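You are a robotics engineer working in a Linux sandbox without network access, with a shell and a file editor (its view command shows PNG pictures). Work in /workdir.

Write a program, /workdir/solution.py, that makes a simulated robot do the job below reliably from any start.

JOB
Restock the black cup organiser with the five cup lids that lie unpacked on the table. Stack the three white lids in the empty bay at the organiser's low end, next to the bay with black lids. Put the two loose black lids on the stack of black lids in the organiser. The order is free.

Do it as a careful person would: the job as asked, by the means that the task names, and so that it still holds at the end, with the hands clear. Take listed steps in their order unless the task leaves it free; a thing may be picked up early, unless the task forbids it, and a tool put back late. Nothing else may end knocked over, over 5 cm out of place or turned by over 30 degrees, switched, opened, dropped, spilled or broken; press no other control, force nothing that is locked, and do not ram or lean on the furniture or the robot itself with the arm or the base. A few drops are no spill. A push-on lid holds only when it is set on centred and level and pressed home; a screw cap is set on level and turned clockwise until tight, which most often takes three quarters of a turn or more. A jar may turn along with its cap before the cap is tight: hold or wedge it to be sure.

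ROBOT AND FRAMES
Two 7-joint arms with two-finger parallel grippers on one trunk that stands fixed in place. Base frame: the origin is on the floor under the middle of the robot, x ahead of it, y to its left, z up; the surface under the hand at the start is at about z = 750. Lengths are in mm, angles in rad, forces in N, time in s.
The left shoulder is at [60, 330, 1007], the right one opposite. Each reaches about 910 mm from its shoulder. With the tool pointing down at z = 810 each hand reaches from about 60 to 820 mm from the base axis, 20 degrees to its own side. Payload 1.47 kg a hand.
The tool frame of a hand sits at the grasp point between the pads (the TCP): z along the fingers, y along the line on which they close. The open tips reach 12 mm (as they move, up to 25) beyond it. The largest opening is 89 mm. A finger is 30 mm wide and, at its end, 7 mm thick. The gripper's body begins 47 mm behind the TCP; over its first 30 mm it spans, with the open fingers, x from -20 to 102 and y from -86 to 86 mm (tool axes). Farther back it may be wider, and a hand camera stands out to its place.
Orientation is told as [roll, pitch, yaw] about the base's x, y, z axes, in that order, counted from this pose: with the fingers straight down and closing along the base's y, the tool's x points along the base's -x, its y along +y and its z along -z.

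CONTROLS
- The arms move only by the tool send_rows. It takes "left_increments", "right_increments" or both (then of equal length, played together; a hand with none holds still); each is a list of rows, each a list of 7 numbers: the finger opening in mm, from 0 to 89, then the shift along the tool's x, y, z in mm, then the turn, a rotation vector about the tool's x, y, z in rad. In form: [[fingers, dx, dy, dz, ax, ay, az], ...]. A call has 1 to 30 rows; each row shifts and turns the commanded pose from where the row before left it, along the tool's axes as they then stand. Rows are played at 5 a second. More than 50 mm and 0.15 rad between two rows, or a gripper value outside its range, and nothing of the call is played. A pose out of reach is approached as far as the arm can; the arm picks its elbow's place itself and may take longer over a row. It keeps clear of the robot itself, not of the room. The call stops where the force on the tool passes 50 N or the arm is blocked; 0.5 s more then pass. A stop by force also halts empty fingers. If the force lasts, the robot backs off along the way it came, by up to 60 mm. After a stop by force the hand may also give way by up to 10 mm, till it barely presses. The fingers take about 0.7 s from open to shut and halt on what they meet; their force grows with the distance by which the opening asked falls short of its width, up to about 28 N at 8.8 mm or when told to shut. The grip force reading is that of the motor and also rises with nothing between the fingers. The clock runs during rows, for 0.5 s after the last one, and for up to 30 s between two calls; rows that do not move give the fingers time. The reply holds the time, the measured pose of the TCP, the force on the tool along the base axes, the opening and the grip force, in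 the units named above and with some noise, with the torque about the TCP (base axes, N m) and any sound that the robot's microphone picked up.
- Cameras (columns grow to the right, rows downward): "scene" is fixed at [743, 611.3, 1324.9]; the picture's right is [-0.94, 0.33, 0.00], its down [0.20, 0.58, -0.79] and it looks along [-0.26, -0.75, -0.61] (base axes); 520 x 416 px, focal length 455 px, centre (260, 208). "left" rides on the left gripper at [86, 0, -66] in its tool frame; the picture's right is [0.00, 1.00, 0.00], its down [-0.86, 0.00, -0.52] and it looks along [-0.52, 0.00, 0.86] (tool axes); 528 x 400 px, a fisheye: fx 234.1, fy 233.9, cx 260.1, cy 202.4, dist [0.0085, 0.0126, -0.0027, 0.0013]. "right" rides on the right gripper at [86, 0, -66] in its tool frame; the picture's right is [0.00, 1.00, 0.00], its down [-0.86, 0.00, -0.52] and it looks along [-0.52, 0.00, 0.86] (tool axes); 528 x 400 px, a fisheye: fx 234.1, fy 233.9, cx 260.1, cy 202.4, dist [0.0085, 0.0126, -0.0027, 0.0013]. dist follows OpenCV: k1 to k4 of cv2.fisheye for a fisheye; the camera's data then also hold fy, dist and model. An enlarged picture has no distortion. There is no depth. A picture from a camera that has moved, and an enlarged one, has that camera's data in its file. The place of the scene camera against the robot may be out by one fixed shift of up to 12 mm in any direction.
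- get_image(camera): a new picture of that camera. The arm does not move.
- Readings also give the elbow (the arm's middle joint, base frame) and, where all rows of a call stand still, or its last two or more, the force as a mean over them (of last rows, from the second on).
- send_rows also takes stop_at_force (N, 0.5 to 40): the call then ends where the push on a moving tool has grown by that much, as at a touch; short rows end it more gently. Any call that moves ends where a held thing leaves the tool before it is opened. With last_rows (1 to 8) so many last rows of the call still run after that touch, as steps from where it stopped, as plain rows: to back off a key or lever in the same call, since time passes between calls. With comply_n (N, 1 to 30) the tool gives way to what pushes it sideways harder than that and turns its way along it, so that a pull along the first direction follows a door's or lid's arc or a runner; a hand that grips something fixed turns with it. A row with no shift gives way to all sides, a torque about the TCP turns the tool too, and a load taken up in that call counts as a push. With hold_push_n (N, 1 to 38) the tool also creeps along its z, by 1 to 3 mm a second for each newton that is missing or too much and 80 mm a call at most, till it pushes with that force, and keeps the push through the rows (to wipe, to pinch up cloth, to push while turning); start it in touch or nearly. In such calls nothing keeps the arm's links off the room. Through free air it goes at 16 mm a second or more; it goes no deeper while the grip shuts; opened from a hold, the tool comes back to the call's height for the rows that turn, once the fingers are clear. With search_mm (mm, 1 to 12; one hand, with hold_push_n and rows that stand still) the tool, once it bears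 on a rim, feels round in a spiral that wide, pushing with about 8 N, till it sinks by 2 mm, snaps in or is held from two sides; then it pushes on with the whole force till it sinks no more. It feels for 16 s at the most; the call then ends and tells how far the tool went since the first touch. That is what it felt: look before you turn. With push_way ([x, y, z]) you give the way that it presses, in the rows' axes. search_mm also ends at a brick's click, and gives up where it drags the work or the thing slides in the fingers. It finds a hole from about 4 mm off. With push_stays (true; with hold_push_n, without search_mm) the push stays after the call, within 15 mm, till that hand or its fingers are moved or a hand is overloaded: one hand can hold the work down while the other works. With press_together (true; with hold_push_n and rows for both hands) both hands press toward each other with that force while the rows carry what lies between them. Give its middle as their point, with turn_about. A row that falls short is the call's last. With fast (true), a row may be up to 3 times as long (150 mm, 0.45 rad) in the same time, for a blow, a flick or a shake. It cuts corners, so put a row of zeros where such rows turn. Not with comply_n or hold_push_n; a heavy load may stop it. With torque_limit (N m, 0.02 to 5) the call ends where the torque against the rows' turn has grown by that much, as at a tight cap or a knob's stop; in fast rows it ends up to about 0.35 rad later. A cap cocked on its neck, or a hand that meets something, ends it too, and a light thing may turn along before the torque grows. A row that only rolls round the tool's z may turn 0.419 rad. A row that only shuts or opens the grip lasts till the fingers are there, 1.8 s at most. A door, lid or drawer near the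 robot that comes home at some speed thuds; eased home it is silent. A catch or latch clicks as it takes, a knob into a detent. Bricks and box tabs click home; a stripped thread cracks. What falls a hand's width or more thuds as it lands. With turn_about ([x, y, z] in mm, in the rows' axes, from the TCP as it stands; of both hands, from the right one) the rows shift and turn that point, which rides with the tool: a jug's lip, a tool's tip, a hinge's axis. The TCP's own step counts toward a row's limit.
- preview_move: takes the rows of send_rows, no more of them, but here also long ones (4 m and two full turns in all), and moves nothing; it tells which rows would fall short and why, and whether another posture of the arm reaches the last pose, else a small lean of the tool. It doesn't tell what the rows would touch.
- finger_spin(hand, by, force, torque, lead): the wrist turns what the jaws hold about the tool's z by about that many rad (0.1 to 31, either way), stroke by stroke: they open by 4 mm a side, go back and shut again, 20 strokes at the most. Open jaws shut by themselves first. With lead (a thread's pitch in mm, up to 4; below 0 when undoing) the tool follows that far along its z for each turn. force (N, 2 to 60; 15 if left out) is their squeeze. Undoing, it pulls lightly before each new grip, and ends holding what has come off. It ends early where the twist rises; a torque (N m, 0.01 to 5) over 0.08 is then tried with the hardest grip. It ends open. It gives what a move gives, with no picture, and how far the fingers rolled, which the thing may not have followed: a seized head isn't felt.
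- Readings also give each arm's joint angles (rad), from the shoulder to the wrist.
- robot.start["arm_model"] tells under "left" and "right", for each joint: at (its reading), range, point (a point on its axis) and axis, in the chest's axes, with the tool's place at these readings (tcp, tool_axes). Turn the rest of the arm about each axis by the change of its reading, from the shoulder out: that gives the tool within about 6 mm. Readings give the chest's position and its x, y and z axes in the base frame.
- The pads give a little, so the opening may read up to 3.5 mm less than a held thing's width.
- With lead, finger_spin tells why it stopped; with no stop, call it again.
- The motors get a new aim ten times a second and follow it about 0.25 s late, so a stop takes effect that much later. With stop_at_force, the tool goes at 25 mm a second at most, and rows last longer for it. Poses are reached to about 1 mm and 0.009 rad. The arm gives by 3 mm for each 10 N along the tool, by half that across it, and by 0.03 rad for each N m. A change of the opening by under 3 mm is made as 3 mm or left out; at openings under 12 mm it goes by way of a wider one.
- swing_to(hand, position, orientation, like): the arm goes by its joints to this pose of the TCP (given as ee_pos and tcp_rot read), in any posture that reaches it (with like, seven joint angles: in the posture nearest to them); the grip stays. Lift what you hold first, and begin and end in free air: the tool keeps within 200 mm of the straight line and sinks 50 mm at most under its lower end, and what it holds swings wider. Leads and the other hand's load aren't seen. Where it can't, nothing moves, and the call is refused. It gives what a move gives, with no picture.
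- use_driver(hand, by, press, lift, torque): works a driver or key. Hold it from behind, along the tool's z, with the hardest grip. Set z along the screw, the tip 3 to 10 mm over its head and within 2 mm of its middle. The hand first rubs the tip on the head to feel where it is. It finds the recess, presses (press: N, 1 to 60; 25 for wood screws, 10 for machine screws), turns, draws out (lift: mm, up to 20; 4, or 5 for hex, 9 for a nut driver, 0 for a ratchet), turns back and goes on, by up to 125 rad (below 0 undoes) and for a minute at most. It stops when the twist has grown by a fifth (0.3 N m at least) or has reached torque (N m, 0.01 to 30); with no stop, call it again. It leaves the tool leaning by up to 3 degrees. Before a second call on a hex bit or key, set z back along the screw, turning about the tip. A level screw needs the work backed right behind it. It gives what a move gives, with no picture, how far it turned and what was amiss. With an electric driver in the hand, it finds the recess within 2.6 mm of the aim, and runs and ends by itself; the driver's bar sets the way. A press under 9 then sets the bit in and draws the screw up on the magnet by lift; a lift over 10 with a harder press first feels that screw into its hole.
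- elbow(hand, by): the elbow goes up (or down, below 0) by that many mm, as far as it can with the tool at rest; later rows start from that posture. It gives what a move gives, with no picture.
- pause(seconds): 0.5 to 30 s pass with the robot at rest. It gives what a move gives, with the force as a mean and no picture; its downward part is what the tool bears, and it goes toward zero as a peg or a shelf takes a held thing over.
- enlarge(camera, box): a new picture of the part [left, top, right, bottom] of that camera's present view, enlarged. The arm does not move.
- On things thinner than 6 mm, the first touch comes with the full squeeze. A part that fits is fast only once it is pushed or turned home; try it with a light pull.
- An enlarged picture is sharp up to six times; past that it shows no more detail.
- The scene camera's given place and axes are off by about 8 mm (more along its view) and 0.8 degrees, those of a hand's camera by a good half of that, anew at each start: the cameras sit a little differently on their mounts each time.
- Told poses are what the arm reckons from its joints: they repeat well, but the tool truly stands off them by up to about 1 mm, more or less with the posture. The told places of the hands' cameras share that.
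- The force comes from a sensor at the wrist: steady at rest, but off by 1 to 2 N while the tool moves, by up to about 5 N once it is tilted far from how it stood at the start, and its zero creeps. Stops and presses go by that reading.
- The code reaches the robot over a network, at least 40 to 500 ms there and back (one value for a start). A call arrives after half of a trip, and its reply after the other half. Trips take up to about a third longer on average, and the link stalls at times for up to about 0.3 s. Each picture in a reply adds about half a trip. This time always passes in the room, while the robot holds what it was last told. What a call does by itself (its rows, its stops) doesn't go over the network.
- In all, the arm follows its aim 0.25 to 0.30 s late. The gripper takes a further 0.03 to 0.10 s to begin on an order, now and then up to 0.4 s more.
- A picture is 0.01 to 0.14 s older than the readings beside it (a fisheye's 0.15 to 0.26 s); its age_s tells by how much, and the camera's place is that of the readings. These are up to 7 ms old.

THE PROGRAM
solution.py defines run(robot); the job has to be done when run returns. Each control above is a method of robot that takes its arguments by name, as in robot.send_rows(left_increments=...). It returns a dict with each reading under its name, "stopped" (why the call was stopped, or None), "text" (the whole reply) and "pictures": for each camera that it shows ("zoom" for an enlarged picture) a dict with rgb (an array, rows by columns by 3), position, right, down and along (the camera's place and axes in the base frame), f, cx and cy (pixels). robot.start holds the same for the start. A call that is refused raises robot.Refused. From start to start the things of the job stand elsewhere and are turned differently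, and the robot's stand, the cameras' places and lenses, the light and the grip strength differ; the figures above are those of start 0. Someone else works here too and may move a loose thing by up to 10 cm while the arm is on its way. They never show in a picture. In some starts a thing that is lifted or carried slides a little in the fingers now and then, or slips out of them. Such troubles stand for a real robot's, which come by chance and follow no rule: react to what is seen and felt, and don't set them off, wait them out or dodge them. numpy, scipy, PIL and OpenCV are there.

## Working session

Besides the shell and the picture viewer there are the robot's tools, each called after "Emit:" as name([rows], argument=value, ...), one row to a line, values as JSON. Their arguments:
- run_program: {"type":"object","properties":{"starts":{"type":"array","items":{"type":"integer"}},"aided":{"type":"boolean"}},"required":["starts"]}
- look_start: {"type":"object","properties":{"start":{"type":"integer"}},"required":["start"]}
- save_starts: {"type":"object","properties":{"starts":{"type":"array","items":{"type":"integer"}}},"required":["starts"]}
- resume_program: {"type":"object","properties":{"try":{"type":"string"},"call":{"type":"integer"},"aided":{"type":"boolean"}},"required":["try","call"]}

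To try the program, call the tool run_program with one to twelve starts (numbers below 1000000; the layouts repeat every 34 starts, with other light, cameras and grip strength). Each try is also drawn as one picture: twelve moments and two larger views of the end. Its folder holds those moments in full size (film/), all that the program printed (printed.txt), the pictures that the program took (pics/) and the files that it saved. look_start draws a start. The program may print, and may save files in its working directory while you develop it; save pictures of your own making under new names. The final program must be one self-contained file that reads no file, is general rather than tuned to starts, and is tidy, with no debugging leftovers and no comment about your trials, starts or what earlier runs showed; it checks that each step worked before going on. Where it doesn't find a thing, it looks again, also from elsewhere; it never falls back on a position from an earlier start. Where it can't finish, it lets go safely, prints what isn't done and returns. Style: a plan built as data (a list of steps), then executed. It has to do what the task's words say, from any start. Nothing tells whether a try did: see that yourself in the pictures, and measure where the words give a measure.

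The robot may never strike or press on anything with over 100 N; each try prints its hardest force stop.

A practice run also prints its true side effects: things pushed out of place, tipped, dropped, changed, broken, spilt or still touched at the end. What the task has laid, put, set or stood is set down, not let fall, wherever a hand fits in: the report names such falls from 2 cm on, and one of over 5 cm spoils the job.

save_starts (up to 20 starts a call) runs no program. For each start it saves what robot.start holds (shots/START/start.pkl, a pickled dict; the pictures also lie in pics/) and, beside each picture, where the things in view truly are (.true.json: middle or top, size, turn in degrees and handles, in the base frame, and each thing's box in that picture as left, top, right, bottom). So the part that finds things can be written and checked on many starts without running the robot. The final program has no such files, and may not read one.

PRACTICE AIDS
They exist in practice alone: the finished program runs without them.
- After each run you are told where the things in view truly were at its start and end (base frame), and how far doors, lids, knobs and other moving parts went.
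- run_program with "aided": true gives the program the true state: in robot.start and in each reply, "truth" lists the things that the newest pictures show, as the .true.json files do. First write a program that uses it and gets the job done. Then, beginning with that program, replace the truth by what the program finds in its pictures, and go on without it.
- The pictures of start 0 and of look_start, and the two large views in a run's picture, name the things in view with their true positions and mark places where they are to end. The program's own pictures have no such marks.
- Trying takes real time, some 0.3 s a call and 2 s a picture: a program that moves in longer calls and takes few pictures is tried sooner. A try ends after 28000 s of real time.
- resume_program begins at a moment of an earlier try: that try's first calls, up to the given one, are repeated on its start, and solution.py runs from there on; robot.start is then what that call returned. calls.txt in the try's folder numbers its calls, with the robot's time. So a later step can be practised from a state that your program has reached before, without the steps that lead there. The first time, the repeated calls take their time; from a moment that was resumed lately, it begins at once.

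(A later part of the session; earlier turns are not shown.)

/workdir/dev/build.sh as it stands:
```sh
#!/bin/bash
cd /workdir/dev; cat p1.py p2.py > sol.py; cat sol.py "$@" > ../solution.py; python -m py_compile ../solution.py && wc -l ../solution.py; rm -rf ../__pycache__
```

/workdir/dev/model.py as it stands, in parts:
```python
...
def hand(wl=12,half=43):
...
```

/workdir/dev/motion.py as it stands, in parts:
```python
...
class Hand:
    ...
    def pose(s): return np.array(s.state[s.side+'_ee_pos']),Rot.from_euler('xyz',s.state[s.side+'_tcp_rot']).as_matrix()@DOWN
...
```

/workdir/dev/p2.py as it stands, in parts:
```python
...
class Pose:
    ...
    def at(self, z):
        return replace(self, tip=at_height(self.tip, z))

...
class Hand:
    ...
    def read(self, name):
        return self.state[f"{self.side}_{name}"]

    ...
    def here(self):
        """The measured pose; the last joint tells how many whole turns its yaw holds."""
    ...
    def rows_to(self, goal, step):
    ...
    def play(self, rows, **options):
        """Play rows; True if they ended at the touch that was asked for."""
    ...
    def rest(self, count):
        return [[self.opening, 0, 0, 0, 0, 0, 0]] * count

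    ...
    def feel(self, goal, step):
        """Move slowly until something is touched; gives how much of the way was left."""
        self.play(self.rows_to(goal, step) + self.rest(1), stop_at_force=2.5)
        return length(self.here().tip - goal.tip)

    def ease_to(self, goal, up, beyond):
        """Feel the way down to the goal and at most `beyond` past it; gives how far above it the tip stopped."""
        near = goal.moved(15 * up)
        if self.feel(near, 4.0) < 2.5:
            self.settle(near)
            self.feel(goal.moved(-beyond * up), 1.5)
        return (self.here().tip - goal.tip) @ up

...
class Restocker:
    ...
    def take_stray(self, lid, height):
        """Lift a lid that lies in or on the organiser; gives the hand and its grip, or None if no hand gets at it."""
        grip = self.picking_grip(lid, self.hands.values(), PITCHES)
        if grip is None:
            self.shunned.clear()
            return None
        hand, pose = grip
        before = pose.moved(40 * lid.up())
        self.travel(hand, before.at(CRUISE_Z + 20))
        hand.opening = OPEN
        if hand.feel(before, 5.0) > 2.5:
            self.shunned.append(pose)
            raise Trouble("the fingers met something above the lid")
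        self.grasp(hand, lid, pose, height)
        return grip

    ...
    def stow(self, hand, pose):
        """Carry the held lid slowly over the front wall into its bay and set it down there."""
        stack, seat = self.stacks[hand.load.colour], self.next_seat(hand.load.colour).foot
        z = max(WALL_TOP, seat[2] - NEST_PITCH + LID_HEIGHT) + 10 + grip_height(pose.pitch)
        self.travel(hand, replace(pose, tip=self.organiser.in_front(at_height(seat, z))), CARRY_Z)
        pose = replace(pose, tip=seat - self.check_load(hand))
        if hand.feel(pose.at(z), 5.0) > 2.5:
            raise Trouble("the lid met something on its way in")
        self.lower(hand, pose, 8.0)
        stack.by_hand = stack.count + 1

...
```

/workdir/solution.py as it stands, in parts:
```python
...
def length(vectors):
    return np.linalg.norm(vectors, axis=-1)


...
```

```bash
cd /workdir/dev; cp p2.py p2_c6.py; python - <<'E'
s=open('p2.py').read()
s=s.replace('''        """Move slowly until something is touched; gives how much of the way was left."""
        self.play(self.rows_to(goal, step) + self.rest(1), stop_at_force=2.5)
        return length(self.here().tip - goal.tip)
''','''        """Move slowly until something is touched; True if that happened short of the goal."""
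        touched = self.play(self.rows_to(goal, step) + self.rest(1), stop_at_force=2.5)
        return touched and length(self.here().tip - goal.tip) > 2.5
''')
s=s.replace("if self.feel(near, 4.0) < 2.5:","if not self.feel(near, 4.0):")
s=s.replace("if hand.feel(before, 5.0) > 2.5:","if hand.feel(before, 5.0):")
s=s.replace("if hand.feel(pose.at(z), 5.0) > 2.5:","if hand.feel(pose.at(z), 5.0):")
open('p2.py','w').write(s)
E
diff p2.py p2_c6.py; grep -n "feel(" p2.py; cd ..; dev/build.sh; awk 'length>120' solution.py; grep -n -i -E "truth|debug|pickle|open\(|start [0-9]|trial" solution.py
```

```text
118,120c118,120
<         """Move slowly until something is touched; True if that happened short of the goal."""
<         touched = self.play(self.rows_to(goal, step) + self.rest(1), stop_at_force=2.5)
<         return touched and length(self.here().tip - goal.tip) > 2.5
---
>         """Move slowly until something is touched; gives how much of the way was left."""
>         self.play(self.rows_to(goal, step) + self.rest(1), stop_at_force=2.5)
>         return length(self.here().tip - goal.tip)
125c125
<         if not self.feel(near, 4.0):
---
>         if self.feel(near, 4.0) < 2.5:
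451c451
<         if hand.feel(before, 5.0):
---
>         if hand.feel(before, 5.0) > 2.5:
588c588
<         if hand.feel(pose.at(z), 5.0):
---
>         if hand.feel(pose.at(z), 5.0) > 2.5:
117:    def feel(self, goal, step):
125:        if not self.feel(near, 4.0):
127:            self.feel(goal.moved(-beyond * up), 1.5)
437:        hand.feel(end, 4.0)
451:        if hand.feel(before, 5.0):
588:        if hand.feel(pose.at(z), 5.0):
1156 ../solution.py
254:        def misses(trial):
255:            points = np.concatenate([c.view.local(c.points) for c in curves(trial)])
435:        trial = Organiser(place)
436:        return [Curve(view, trial.to_base(RIM_POINTS), RIM_TANGENTS @ trial.axes.T, 1) for view in views]
```

Emit:
run_program(starts=[112,113,114,115,116,117,118,119,120,121,122,123])

```text
start 112: the program ran to its end; ended at 712 s after 443 calls; force stops 0; side effects: none; picture: runs/038_start112/film.png
truly, at the start (base frame, mm): cup lid middle [442.0, 187.0, 758.0], turned 48.0 degrees; front left organiser bay top [646.0, 63.0, 753.0], turned -90.0 degrees; cup lid middle [420.0, 50.0, 758.0], turned -90.0 degrees; cup lid middle [401.0, -83.0, 758.0], turned -85.0 degrees; cup lid middle [573.0, -226.0, 758.0], turned 118.0 degrees; cup lid middle [650.0, 342.0, 758.0], turned 178.0 degrees; cup lid middle [646.0, -63.0, 785.0], turned 30.0 degrees; cup lid middle [646.0, -63.0, 791.0], turned 120.0 degrees; plastic bag middle [430.0, 398.0, 765.0]; wooden tray middle [428.0, 386.0, 758.0], turned -90.0 degrees; paper cup middle [826.0, -63.0, 923.0], turned 112.0 degrees; paper cup middle [826.0, -63.0, 907.0], turned 157.0 degrees; cup organiser middle [735.0, 8.0, 818.0], turned -90.0 degrees; paper cup middle [826.0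, 42.0, 907.0], turned 67.0 degrees
truly, at the end (base frame, mm): cup lid middle [648.0, 66.0, 767.0], turned 43.0 degrees; front left organiser bay top [646.0, 63.0, 753.0], turned -90.0 degrees; cup lid middle [648.0, 66.0, 773.0], turned -88.0 degrees; cup lid middle [644.0, -64.0, 797.0], turned 120.0 degrees; front right organiser bay top [645.0, -63.0, 753.0], turned -90.0 degrees; cup lid middle [644.0, -64.0, 804.0], turned 177.0 degrees; cup lid middle [644.0, -64.0, 761.0], turned 30.0 degrees; cup lid middle [644.0, -64.0, 767.0], turned 120.0 degrees; cup lid middle [644.0, -64.0, 773.0], turned -150.0 degrees; cup lid middle [644.0, -64.0, 779.0], turned -60.0 degrees; cup lid middle [644.0, -64.0, 785.0], turned 30.0 degrees; cup lid middle [644.0, -64.0, 791.0], turned 120.0 degrees; plastic bag middle [430.0, 398.0, 765.0]; wooden tray middle [428.0, 386.0, 758.0], turned -90.0 degrees
stack the white lids: the left arm was stopped: stopped in row 22 (left hand): the held thing left the tool; the commanded pose is now the measured one
stack the white lids: the left arm was stopped: stopped in row 22 (left hand): the held thing left the tool; the commanded pose is now the measured one
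stack the black lids: the right arm was stopped: stopped in row 3 (right hand): the held thing left the tool; the commanded pose is now the measured one
All five lids are stacked.

start 113: the program ran to its end; ended at 667 s after 406 calls; force stops 0; side effects: none; picture: runs/038_start113/film.png
truly, at the start (base frame, mm): cup lid middle [563.0, 80.0, 758.0], turned -16.0 degrees; front left organiser bay top [696.0, 63.0, 753.0], turned -90.0 degrees; cup lid middle [349.0, 26.0, 758.0], turned -111.0 degrees; cup lid middle [398.0, -111.0, 758.0], turned 24.0 degrees; cup lid middle [534.0, -327.0, 758.0], turned -88.0 degrees; cup lid middle [680.0, 230.0, 758.0], turned -90.0 degrees; cup lid middle [696.0, -63.0, 785.0], turned 30.0 degrees; cup lid middle [696.0, -63.0, 791.0], turned 120.0 degrees; plastic bag middle [480.0, 398.0, 765.0]; wooden tray middle [478.0, 386.0, 758.0], turned -90.0 degrees
truly, at the end (base frame, mm): front left organiser bay top [696.0, 63.0, 753.0], turned -90.0 degrees; cup lid middle [699.0, 72.0, 767.0], turned -106.0 degrees; cup lid middle [699.0, 71.0, 773.0], turned 27.0 degrees; cup lid middle [697.0, -62.0, 797.0], turned -86.0 degrees; front right organiser bay top [696.0, -63.0, 753.0], turned -90.0 degrees; cup lid middle [697.0, -63.0, 803.0], turned -105.0 degrees; cup lid middle [697.0, -62.0, 761.0], turned 30.0 degrees; cup lid middle [697.0, -62.0, 767.0], turned 120.0 degrees; cup lid middle [697.0, -62.0, 773.0], turned -150.0 degrees; cup lid middle [697.0, -62.0, 779.0], turned -60.0 degrees; cup lid middle [697.0, -62.0, 785.0], turned 30.0 degrees; cup lid middle [697.0, -62.0, 791.0], turned 120.0 degrees; plastic bag middle [480.0, 398.0, 765.0]; wooden tray middle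 [478.0, 386.0, 758.0], turned -90.0 degrees
stack the white lids: the left arm was stopped: stopped in row 12 (left hand): the held thing left the tool; the commanded pose is now the measured one
stack the black lids: the right arm was stopped: stopped in row 8 (right hand): the held thing left the tool; the commanded pose is now the measured one
All five lids are stacked.

start 114: the program ran to its end; ended at 540 s after 311 calls; force stops 0; side effects: none; picture: runs/038_start114/film.png
truly, at the start (base frame, mm): cup lid middle [560.0, 268.0, 758.0], turned -165.0 degrees; front left organiser bay top [696.0, 113.0, 753.0], turned -90.0 degrees; cup lid middle [539.0, 92.0, 758.0], turned -121.0 degrees; cup lid middle [492.0, -67.0, 758.0], turned 50.0 degrees; cup lid middle [611.0, -220.0, 758.0], turned 122.0 degrees; cup lid middle [698.0, 280.0, 758.0], turned 27.0 degrees; cup lid middle [696.0, -13.0, 785.0], turned 30.0 degrees; cup lid middle [696.0, -13.0, 791.0], turned 120.0 degrees; plastic bag middle [480.0, 448.0, 765.0]; wooden tray middle [478.0, 436.0, 758.0], turned -89.0 degrees; paper cup middle [876.0, -13.0, 923.0], turned 112.0 degrees
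truly, at the end (base frame, mm): cup lid middle [700.0, 125.0, 767.0], turned -166.0 degrees; front left organiser bay top [696.0, 113.0, 753.0], turned -90.0 degrees; cup lid middle [700.0, 124.0, 774.0], turned 51.0 degrees; cup lid middle [697.0, -12.0, 797.0], turned 121.0 degrees; front right organiser bay top [696.0, -13.0, 753.0], turned -90.0 degrees; cup lid middle [697.0, -12.0, 803.0], turned 26.0 degrees; cup lid middle [697.0, -12.0, 761.0], turned 31.0 degrees; cup lid middle [697.0, -12.0, 767.0], turned 121.0 degrees; cup lid middle [697.0, -12.0, 773.0], turned -149.0 degrees; cup lid middle [697.0, -12.0, 779.0], turned -59.0 degrees; cup lid middle [697.0, -12.0, 785.0], turned 31.0 degrees; cup lid middle [697.0, -12.0, 791.0], turned 121.0 degrees; plastic bag middle [480.0, 448.0, 765.0]; wooden tray middle [478.0, 436.0, 758.0], turned -89.0 degrees; sponge middle [385.0, -870.0, 766.0]
stack the black lids: the left arm was stopped: stopped in row 8 (left hand): the held thing left the tool; the commanded pose is now the measured one
All five lids are stacked.

start 115: the program ran to its end; ended at 913 s after 564 calls; force stops 0; side effects: none; picture: runs/038_start115/film.png
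truly, at the start (base frame, mm): cup lid middle [544.0, 163.0, 758.0], turned -101.0 degrees; front left organiser bay top [696.0, 113.0, 753.0], turned -90.0 degrees; cup lid middle [396.0, 145.0, 758.0], turned -176.0 degrees; cup lid middle [469.0, 13.0, 758.0], turned -4.0 degrees; cup lid middle [602.0, -185.0, 758.0], turned -27.0 degrees; cup lid middle [742.0, 294.0, 758.0], turned -76.0 degrees; cup lid middle [696.0, -13.0, 785.0], turned 30.0 degrees; cup lid middle [696.0, -13.0, 791.0], turned 120.0 degrees; plastic bag middle [480.0, 448.0, 765.0]; wooden tray middle [478.0, 436.0, 758.0], turned -89.0 degrees; paper cup middle [876.0, -13.0, 923.0], turned 112.0 degrees
truly, at the end (base frame, mm): front left organiser bay top [696.0, 113.0, 753.0], turned -90.0 degrees; cup lid middle [698.0, 120.0, 774.0], turned -178.0 degrees; cup lid middle [698.0, 120.0, 768.0], turned 2.0 degrees; cup lid middle [700.0, -16.0, 797.0], turned -33.0 degrees; front right organiser bay top [696.0, -13.0, 753.0], turned -90.0 degrees; cup lid middle [700.0, -16.0, 803.0], turned -78.0 degrees; cup lid middle [700.0, -16.0, 761.0], turned 31.0 degrees; cup lid middle [700.0, -16.0, 767.0], turned 121.0 degrees; cup lid middle [700.0, -16.0, 773.0], turned -149.0 degrees; cup lid middle [700.0, -16.0, 779.0], turned -59.0 degrees; cup lid middle [700.0, -16.0, 785.0], turned 31.0 degrees; cup lid middle [700.0, -16.0, 791.0], turned 121.0 degrees; plastic bag middle [480.0, 448.0, 765.0]; wooden tray middle [478.0, 436.0, 758.0], turned -89.0 degrees; sponge middle [385.0, -870.0, 766.0]
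stack the white lids: the left arm was stopped: stopped in row 4 (left hand): the held thing left the tool; the commanded pose is now the measured one
stack the white lids: the white lid has moved
stack the white lids: the white lid is not where it was
stack the white lids: the left arm was stopped: stopped in row 14 (left hand): the held thing left the tool; the commanded pose is now the measured one
stack the black lids: the left arm was stopped: stopped in row 5 (left hand): the held thing left the tool; the commanded pose is now the measured one
check the white stack again: the white stack is not in order
check the white stack again: the white stack is not in order
All five lids are stacked.

start 116: the program ran to its end; ended at 432 s after 263 calls; force stops 0; side effects: none; picture: runs/038_start116/film.png
truly, at the start (base frame, mm): cup lid middle [589.0, 157.0, 758.0], turned 61.0 degrees; front left organiser bay top [746.0, 113.0, 753.0], turned -90.0 degrees; cup lid middle [429.0, 116.0, 758.0], turned 58.0 degrees; cup lid middle [486.0, -58.0, 758.0], turned -165.0 degrees; cup lid middle [547.0, -203.0, 758.0], turned 9.0 degrees; cup lid middle [746.0, 264.0, 758.0], turned 108.0 degrees; cup lid middle [746.0, -13.0, 785.0], turned 30.0 degrees; cup lid middle [746.0, -13.0, 791.0], turned 120.0 degrees; plastic bag middle [530.0, 448.0, 765.0]; wooden tray middle [528.0, 436.0, 758.0], turned -90.0 degrees
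truly, at the end (base frame, mm): front left organiser bay top [746.0, 113.0, 753.0], turned -90.0 degrees; cup lid middle [748.0, 121.0, 767.0], turned 60.0 degrees; cup lid middle [748.0, 121.0, 773.0], turned -165.0 degrees; cup lid middle [747.0, -15.0, 797.0], turned 30.0 degrees; front right organiser bay top [745.0, -13.0, 753.0], turned -90.0 degrees; cup lid middle [747.0, -15.0, 804.0], turned 107.0 degrees; cup lid middle [747.0, -15.0, 761.0], turned 30.0 degrees; cup lid middle [747.0, -15.0, 767.0], turned 120.0 degrees; cup lid middle [747.0, -15.0, 773.0], turned -150.0 degrees; cup lid middle [747.0, -15.0, 779.0], turned -60.0 degrees; cup lid middle [747.0, -15.0, 785.0], turned 30.0 degrees; cup lid middle [747.0, -15.0, 791.0], turned 120.0 degrees; plastic bag middle [530.0, 448.0, 765.0]; wooden tray middle [528.0, 436.0, 758.0], turned -90.0 degrees; sponge middle [435.0, -870.0, 766.0]
All five lids are stacked.

start 117: the program ran to its end; ended at 513 s after 299 calls; force stops 0; side effects: none; picture: runs/038_start117/film.png
truly, at the start (base frame, mm): cup lid middle [566.0, 191.0, 758.0], turned 106.0 degrees; front left organiser bay top [696.0, 63.0, 753.0], turned -90.0 degrees; cup lid middle [480.0, 61.0, 758.0], turned 167.0 degrees; cup lid middle [452.0, -89.0, 758.0], turned -120.0 degrees; cup lid middle [653.0, -259.0, 758.0], turned 36.0 degrees; cup lid middle [755.0, 275.0, 758.0], turned -43.0 degrees; cup lid middle [696.0, -63.0, 785.0], turned 30.0 degrees; cup lid middle [696.0, -63.0, 791.0], turned 120.0 degrees; plastic bag middle [480.0, 398.0, 765.0]; wooden tray middle [478.0, 386.0, 758.0], turned -90.0 degrees; paper cup middle [876.0, -63.0, 923.0], turned 112.0 degrees; paper cup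 middle [876.0, -63.0, 907.0], turned 157.0 degrees; cup organiser middle [785.0, 8.0, 818.0], turned -90.0 degrees; paper cup middle [876.0, -63.0, 892.0], turned -158.0 degrees
truly, at the end (base frame, mm): cup lid middle [696.0, 71.0, 767.0], turned 101.0 degrees; front left organiser bay top [696.0, 63.0, 753.0], turned -90.0 degrees; cup lid middle [696.0, 71.0, 761.0], turned 168.0 degrees; cup lid middle [696.0, 71.0, 773.0], turned -123.0 degrees; cup lid middle [697.0, -63.0, 797.0], turned 32.0 degrees; front right organiser bay top [695.0, -63.0, 753.0], turned -90.0 degrees; cup lid middle [697.0, -63.0, 803.0], turned -58.0 degrees; cup lid middle [697.0, -63.0, 761.0], turned 30.0 degrees; cup lid middle [697.0, -63.0, 767.0], turned 120.0 degrees; cup lid middle [697.0, -63.0, 773.0], turned -150.0 degrees; cup lid middle [697.0, -63.0, 779.0], turned -60.0 degrees; cup lid middle [697.0, -63.0, 785.0], turned 30.0 degrees; cup lid middle [697.0, -63.0, 791.0], turned 120.0 degrees; plastic bag middle [480.0, 398.0, 765.0]; wooden tray middle [478.0, 386.0, 758.0], turned -90.0 degrees
stack the white lids: the white lid has moved
stack the white lids: the white lid is not where it was
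All five lids are stacked.

start 118: the program ran to its end; ended at 571 s after 315 calls; force stops 0; side effects: none; picture: runs/038_start118/film.png
truly, at the start (base frame, mm): cup lid middle [528.0, 172.0, 758.0], turned -106.0 degrees; front left organiser bay top [646.0, 13.0, 753.0], turned -90.0 degrees; cup lid middle [340.0, 78.0, 758.0], turned -112.0 degrees; cup lid middle [372.0, -133.0, 758.0], turned 142.0 degrees; cup lid middle [429.0, -304.0, 758.0], turned -72.0 degrees; front right organiser bay top [645.0, -113.0, 753.0], turned -90.0 degrees; cup lid middle [721.0, 190.0, 758.0], turned -125.0 degrees; cup lid middle [646.0, -113.0, 785.0], turned 30.0 degrees; cup lid middle [646.0, -113.0, 791.0], turned 120.0 degrees; wooden tray middle [428.0, 336.0, 758.0], turned -90.0 degrees; plastic bag middle [430.0, 348.0, 765.0]; paper cup middle [826.0, -8.0, 907.0], turned 67.0 degrees; paper cup middle [826.0, -8.0, 892.0], turned 112.0 degrees; cup organiser middle [735.0, -42.0, 818.0], turned -90.0 degrees; paper cup middle [826.0, -113.0, 923.0], turned 112.0 degrees; paper cup middle [826.0, -113.0, 907.0], turned 157.0 degrees
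truly, at the end (base frame, mm): front left organiser bay top [646.0, 13.0, 753.0], turned -90.0 degrees; cup lid middle [648.0, 20.0, 767.0], turned -109.0 degrees; cup lid middle [647.0, 20.0, 773.0], turned 139.0 degrees; cup lid middle [646.0, -113.0, 798.0], turned -74.0 degrees; front right organiser bay top [645.0, -113.0, 753.0], turned -90.0 degrees; cup lid middle [646.0, -113.0, 804.0], turned -140.0 degrees; cup lid middle [646.0, -113.0, 761.0], turned 30.0 degrees; cup lid middle [646.0, -113.0, 767.0], turned 120.0 degrees; cup lid middle [646.0, -113.0, 773.0], turned -150.0 degrees; cup lid middle [646.0, -113.0, 779.0], turned -60.0 degrees; cup lid middle [646.0, -113.0, 785.0], turned 30.0 degrees; cup lid middle [646.0, -113.0, 791.0], turned 120.0 degrees; plastic bag middle [430.0, 348.0, 765.0]; wooden tray middle [428.0, 336.0, 758.0], turned -90.0 degrees
stack the white lids: the fingers met something beside the lid
stack the white lids: the white lid is not where it was
All five lids are stacked.

start 119: the program ran to its end; ended at 488 s after 290 calls; force stops 0; side effects: none; picture: runs/038_start119/film.png
truly, at the start (base frame, mm): cup lid middle [550.0, 170.0, 758.0], turned -134.0 degrees; front left organiser bay top [696.0, 63.0, 753.0], turned -90.0 degrees; cup lid middle [402.0, 141.0, 758.0], turned -167.0 degrees; cup lid middle [382.0, -72.0, 758.0], turned -19.0 degrees; cup lid middle [510.0, -210.0, 758.0], turned -116.0 degrees; front right organiser bay top [695.0, -63.0, 753.0], turned -90.0 degrees; cup lid middle [716.0, 252.0, 758.0], turned 147.0 degrees; cup lid middle [696.0, -63.0, 785.0], turned 30.0 degrees; cup lid middle [696.0, -63.0, 791.0], turned 120.0 degrees; plastic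 bag middle [480.0, 398.0, 765.0]; wooden tray middle [478.0, 386.0, 758.0], turned -90.0 degrees
truly, at the end (base frame, mm): cup lid middle [697.0, 73.0, 761.0], turned -136.0 degrees; front left organiser bay top [696.0, 63.0, 753.0], turned -90.0 degrees; cup lid middle [697.0, 73.0, 767.0], turned -162.0 degrees; cup lid middle [697.0, 73.0, 774.0], turned -19.0 degrees; cup lid middle [697.0, -64.0, 797.0], turned 167.0 degrees; front right organiser bay top [695.0, -63.0, 753.0], turned -90.0 degrees; cup lid middle [697.0, -64.0, 804.0], turned 137.0 degrees; cup lid middle [697.0, -63.0, 761.0], turned 30.0 degrees; cup lid middle [697.0, -63.0, 767.0], turned 120.0 degrees; cup lid middle [697.0, -63.0, 773.0], turned -150.0 degrees; cup lid middle [697.0, -63.0, 779.0], turned -60.0 degrees; cup lid middle [697.0, -63.0, 785.0], turned 30.0 degrees; cup lid middle [697.0, -64.0, 791.0], turned 119.0 degrees; plastic bag middle [480.0, 398.0, 765.0]; wooden tray middle [478.0, 386.0, 758.0], turned -90.0 degrees
All five lids are stacked.

start 120: the program ran to its end; ended at 510 s after 303 calls; force stops 0; side effects: none; picture: runs/038_start120/film.png
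truly, at the start (base frame, mm): cup lid middle [569.0, 177.0, 758.0], turned 82.0 degrees; front left organiser bay top [696.0, 63.0, 753.0], turned -90.0 degrees; cup lid middle [470.0, 50.0, 758.0], turned -90.0 degrees; cup lid middle [451.0, -84.0, 758.0], turned -48.0 degrees; cup lid middle [601.0, -224.0, 758.0], turned 8.0 degrees; front right organiser bay top [695.0, -63.0, 753.0], turned -90.0 degrees; cup lid middle [741.0, 321.0, 758.0], turned -29.0 degrees; cup lid middle [696.0, -63.0, 785.0], turned 30.0 degrees; cup lid middle [696.0, -63.0, 791.0], turned 120.0 degrees; plastic bag middle [480.0, 398.0, 765.0]; wooden tray middle [478.0, 386.0, 758.0], turned -90.0 degrees
truly, at the end (base frame, mm): cup lid middle [697.0, 71.0, 767.0], turned 88.0 degrees; front left organiser bay top [696.0, 63.0, 753.0], turned -90.0 degrees; cup lid middle [697.0, 71.0, 761.0], turned -90.0 degrees; cup lid middle [697.0, 71.0, 773.0], turned -52.0 degrees; cup lid middle [696.0, -61.0, 797.0], turned 8.0 degrees; front right organiser bay top [695.0, -63.0, 753.0], turned -90.0 degrees; cup lid middle [696.0, -61.0, 803.0], turned -39.0 degrees; cup lid middle [696.0, -61.0, 761.0], turned 30.0 degrees; cup lid middle [696.0, -61.0, 767.0], turned 120.0 degrees; cup lid middle [696.0, -61.0, 773.0], turned -150.0 degrees; cup lid middle [696.0, -61.0, 779.0], turned -60.0 degrees; cup lid middle [696.0, -61.0, 785.0], turned 30.0 degrees; cup lid middle [696.0, -61.0, 791.0], turned 120.0 degrees; plastic bag middle [480.0, 398.0, 765.0]; wooden tray middle [478.0, 386.0, 758.0], turned -90.0 degrees
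stack the white lids: the white lid has moved
stack the white lids: the white lid is not where it was
All five lids are stacked.

start 121: the program ran to its end; ended at 718 s after 441 calls; force stops 0; side effects: none; picture: runs/038_start121/film.png
truly, at the start (base frame, mm): cup lid middle [519.0, 201.0, 758.0], turned -173.0 degrees; front left organiser bay top [696.0, 63.0, 753.0], turned -90.0 degrees; cup lid middle [456.0, 29.0, 758.0], turned -88.0 degrees; cup lid middle [453.0, -85.0, 758.0], turned -84.0 degrees; cup lid middle [584.0, -219.0, 758.0], turned 125.0 degrees; cup lid middle [715.0, 314.0, 758.0], turned 83.0 degrees; cup lid middle [696.0, -63.0, 785.0], turned 30.0 degrees; cup lid middle [696.0, -63.0, 791.0], turned 120.0 degrees; plastic bag middle [480.0, 398.0, 765.0]; wooden tray middle [478.0, 386.0, 758.0], turned -89.0 degrees; paper cup middle [876.0, -63.0, 923.0], turned 112.0 degrees; paper cup middle [876.0, -63.0, 907.0], turned 157.0 degrees; paper cup middle [876.0, -63.0, 892.0], turned -157.0 degrees; paper cup middle [876.0, -63.0, 876.0], turned -112.0 degrees
truly, at the end (base frame, mm): cup lid middle [699.0, 73.0, 767.0], turned -177.0 degrees; front left organiser bay top [696.0, 63.0, 753.0], turned -90.0 degrees; cup lid middle [699.0, 73.0, 773.0], turned -87.0 degrees; cup lid middle [697.0, -62.0, 797.0], turned 121.0 degrees; front right organiser bay top [696.0, -63.0, 753.0], turned -90.0 degrees; cup lid middle [697.0, -62.0, 803.0], turned 71.0 degrees; cup lid middle [697.0, -62.0, 761.0], turned 31.0 degrees; cup lid middle [697.0, -62.0, 767.0], turned 121.0 degrees; cup lid middle [697.0, -62.0, 773.0], turned -149.0 degrees; cup lid middle [697.0, -62.0, 779.0], turned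 -59.0 degrees; cup lid middle [697.0, -62.0, 785.0], turned 31.0 degrees; cup lid middle [697.0, -62.0, 791.0], turned 121.0 degrees; plastic bag middle [480.0, 398.0, 765.0]; wooden tray middle [478.0, 386.0, 758.0], turned -89.0 degrees
stack the white lids: the left arm was stopped: stopped in row 5 (left hand): the held thing left the tool; the commanded pose is now the measured one
stack the white lids: the left arm was stopped: stopped in row 6 (left hand): the held thing left the tool; the commanded pose is now the measured one
stack the white lids: the left arm was stopped: stopped in row 4 (left hand): the held thing left the tool; the commanded pose is now the measured one
stack the black lids: the right arm was stopped: stopped in row 3 (right hand): the held thing left the tool; the commanded pose is now the measured one
stack the black lids: the right arm was stopped: stopped in row 5 (right hand): the held thing left the tool; the commanded pose is now the measured one
All five lids are stacked.

start 122: the program ran to its end; ended at 727 s after 439 calls; force stops 0; side effects: none; picture: runs/038_start122/film.png
truly, at the start (base frame, mm): cup lid middle [529.0, 199.0, 758.0], turned 72.0 degrees; front left organiser bay top [696.0, 63.0, 753.0], turned -90.0 degrees; cup lid middle [482.0, 62.0, 758.0], turned 164.0 degrees; cup lid middle [448.0, -87.0, 758.0], turned -39.0 degrees; cup lid middle [537.0, -326.0, 758.0], turned 139.0 degrees; front right organiser bay top [695.0, -63.0, 753.0], turned -90.0 degrees; cup lid middle [696.0, 208.0, 758.0], turned 18.0 degrees; cup lid middle [696.0, -63.0, 785.0], turned 30.0 degrees; cup lid middle [696.0, -63.0, 791.0], turned 120.0 degrees; plastic bag middle [480.0, 398.0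, 765.0]; wooden tray middle [478.0, 386.0, 758.0], turned -90.0 degrees; paper cup middle [876.0, 42.0, 907.0], turned 67.0 degrees; paper cup middle [876.0, 42.0, 892.0], turned 112.0 degrees
truly, at the end (base frame, mm): cup lid middle [695.0, 67.0, 767.0], turned 53.0 degrees; front left organiser bay top [696.0, 63.0, 753.0], turned -90.0 degrees; cup lid middle [695.0, 67.0, 773.0], turned -37.0 degrees; cup lid middle [697.0, -63.0, 797.0], turned 140.0 degrees; front right organiser bay top [695.0, -63.0, 753.0], turned -90.0 degrees; cup lid middle [697.0, -63.0, 803.0], turned 5.0 degrees; cup lid middle [697.0, -63.0, 761.0], turned 30.0 degrees; cup lid middle [697.0, -63.0, 767.0], turned 120.0 degrees; cup lid middle [697.0, -63.0, 773.0], turned -150.0 degrees; cup lid middle [697.0, -63.0, 779.0], turned -60.0 degrees; cup lid middle [697.0, -63.0, 785.0], turned 30.0 degrees; cup lid middle [697.0, -63.0, 791.0], turned 120.0 degrees; plastic bag middle [480.0, 398.0, 765.0]; wooden tray middle [478.0, 386.0, 758.0], turned -90.0 degrees
stack the white lids: the left arm was stopped: stopped in row 20 (left hand): the held thing left the tool; the commanded pose is now the measured one
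stack the white lids: the left arm was stopped: stopped in row 5 (left hand): the held thing left the tool; the commanded pose is now the measured one
stack the white lids: the left arm was stopped: stopped in row 5 (left hand): the held thing left the tool; the commanded pose is now the measured one
stack the white lids: the white lid has moved
stack the white lids: the white lid is not where it was
All five lids are stacked.

start 123: the program ran to its end; ended at 553 s after 306 calls; force stops 0; side effects: none; picture: runs/038_start123/film.png
truly, at the start (base frame, mm): cup lid middle [470.0, 140.0, 758.0], turned -90.0 degrees; front left organiser bay top [646.0, 13.0, 753.0], turned -90.0 degrees; cup lid middle [452.0, -23.0, 758.0], turned 169.0 degrees; cup lid middle [340.0, -222.0, 758.0], turned 12.0 degrees; cup lid middle [490.0, -334.0, 758.0], turned 93.0 degrees; cup lid middle [595.0, 149.0, 758.0], turned 91.0 degrees; cup lid middle [646.0, -113.0, 785.0], turned 30.0 degrees; cup lid middle [646.0, -113.0, 791.0], turned 120.0 degrees; paper cup middle [826.0, -113.0, 923.0], turned 112.0 degrees; paper cup middle [826.0, -113.0, 907.0], turned 157.0 degrees; paper cup middle [826.0, -113.0, 892.0], turned -158.0 degrees; plastic bag middle [430.0, 348.0, 765.0]; wooden tray middle [428.0, 336.0, 758.0], turned -90.0 degrees; paper cup middle [826.0, -113.0, 876.0], turned -113.0 degrees; cup organiser middle [735.0, -42.0, 818.0], turned -90.0 degrees
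truly, at the end (base frame, mm): cup lid middle [648.0, 21.0, 768.0], turned -95.0 degrees; front left organiser bay top [646.0, 13.0, 753.0], turned -90.0 degrees; cup lid middle [647.0, 21.0, 774.0], turned 15.0 degrees; cup lid middle [647.0, -112.0, 797.0], turned 96.0 degrees; front right organiser bay top [645.0, -113.0, 753.0], turned -90.0 degrees; cup lid middle [647.0, -112.0, 803.0], turned 74.0 degrees; cup lid middle [647.0, -112.0, 761.0], turned 30.0 degrees; cup lid middle [647.0, -112.0, 767.0], turned 120.0 degrees; cup lid middle [647.0, -112.0, 773.0], turned -150.0 degrees; cup lid middle [647.0, -112.0, 779.0], turned -60.0 degrees; cup lid middle [647.0, -112.0, 785.0], turned 30.0 degrees; cup lid middle [647.0, -112.0, 791.0], turned 120.0 degrees; plastic bag middle [430.0, 348.0, 765.0]; wooden tray middle [428.0, 336.0, 758.0], turned -90.0 degrees
All five lids are stacked.
```

View /workdir/runs/038_start115/film.png

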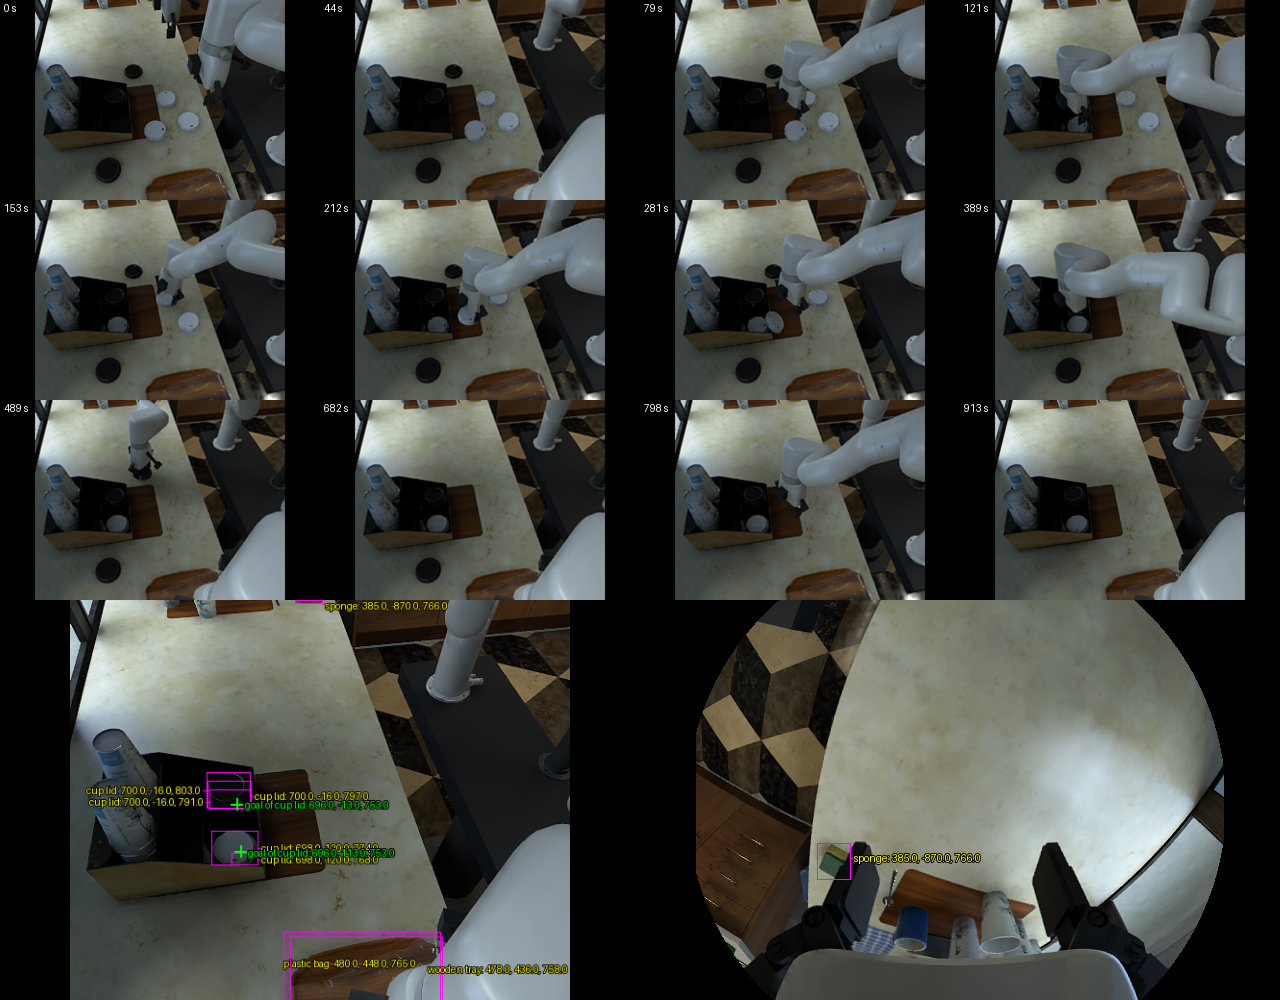

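```bash
cd /workdir; ls runs/038_start115 runs/038_start115/film; ls runs/038_start115/pics | tail -50 | tr '\n' ' '; cat runs/038_start115/printed.txt
```

```text
runs/038_start115:
calls.txt
film
film.png
pics
printed.txt
solution.py

runs/038_start115/film:
00_0s.png
01_44s.png
02_79s.png
03_121s.png
04_153s.png
05_212s.png
06_281s.png
07_389s.png
08_489s.png
09_682s.png
10_798s.png
11_913s.png
436_right.json 436_right.png 444_right.json 444_right.png 460_right.json 460_right.png 462_right.json 462_right.png 477_left.json 477_left.png 479_left.json 479_left.png 501_right.json 501_right.png 503_right.json 503_right.png 510_right.json 510_right.png 523_right.json 523_right.png 526_right.json 526_right.png 539_left.json 539_left.png 541_left.json 541_left.png 555_left.json 555_left.png 557_left.json 557_left.png 559_left.json 559_left.png 561_left.json 561_left.png 573_left.json 573_left.png 575_left.json 575_left.png 587_left.json 587_left.png 589_left.json 589_left.png 591_left.json 591_left.png 593_left.json 593_left.png 605_left.json 605_left.png 607_left.json 607_left.png stack the white lids: the left arm was stopped: stopped in row 4 (left hand): the held thing left the tool; the commanded pose is now the measured one
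stack the white lids: the white lid has moved
stack the white lids: the white lid is not where it was
stack the white lids: the left arm was stopped: stopped in row 14 (left hand): the held thing left the tool; the commanded pose is now the measured one
stack the black lids: the left arm was stopped: stopped in row 5 (left hand): the held thing left the tool; the commanded pose is now the measured one
check the white stack again: the white stack is not in order
check the white stack again: the white stack is not in order
All five lids are stacked.
```

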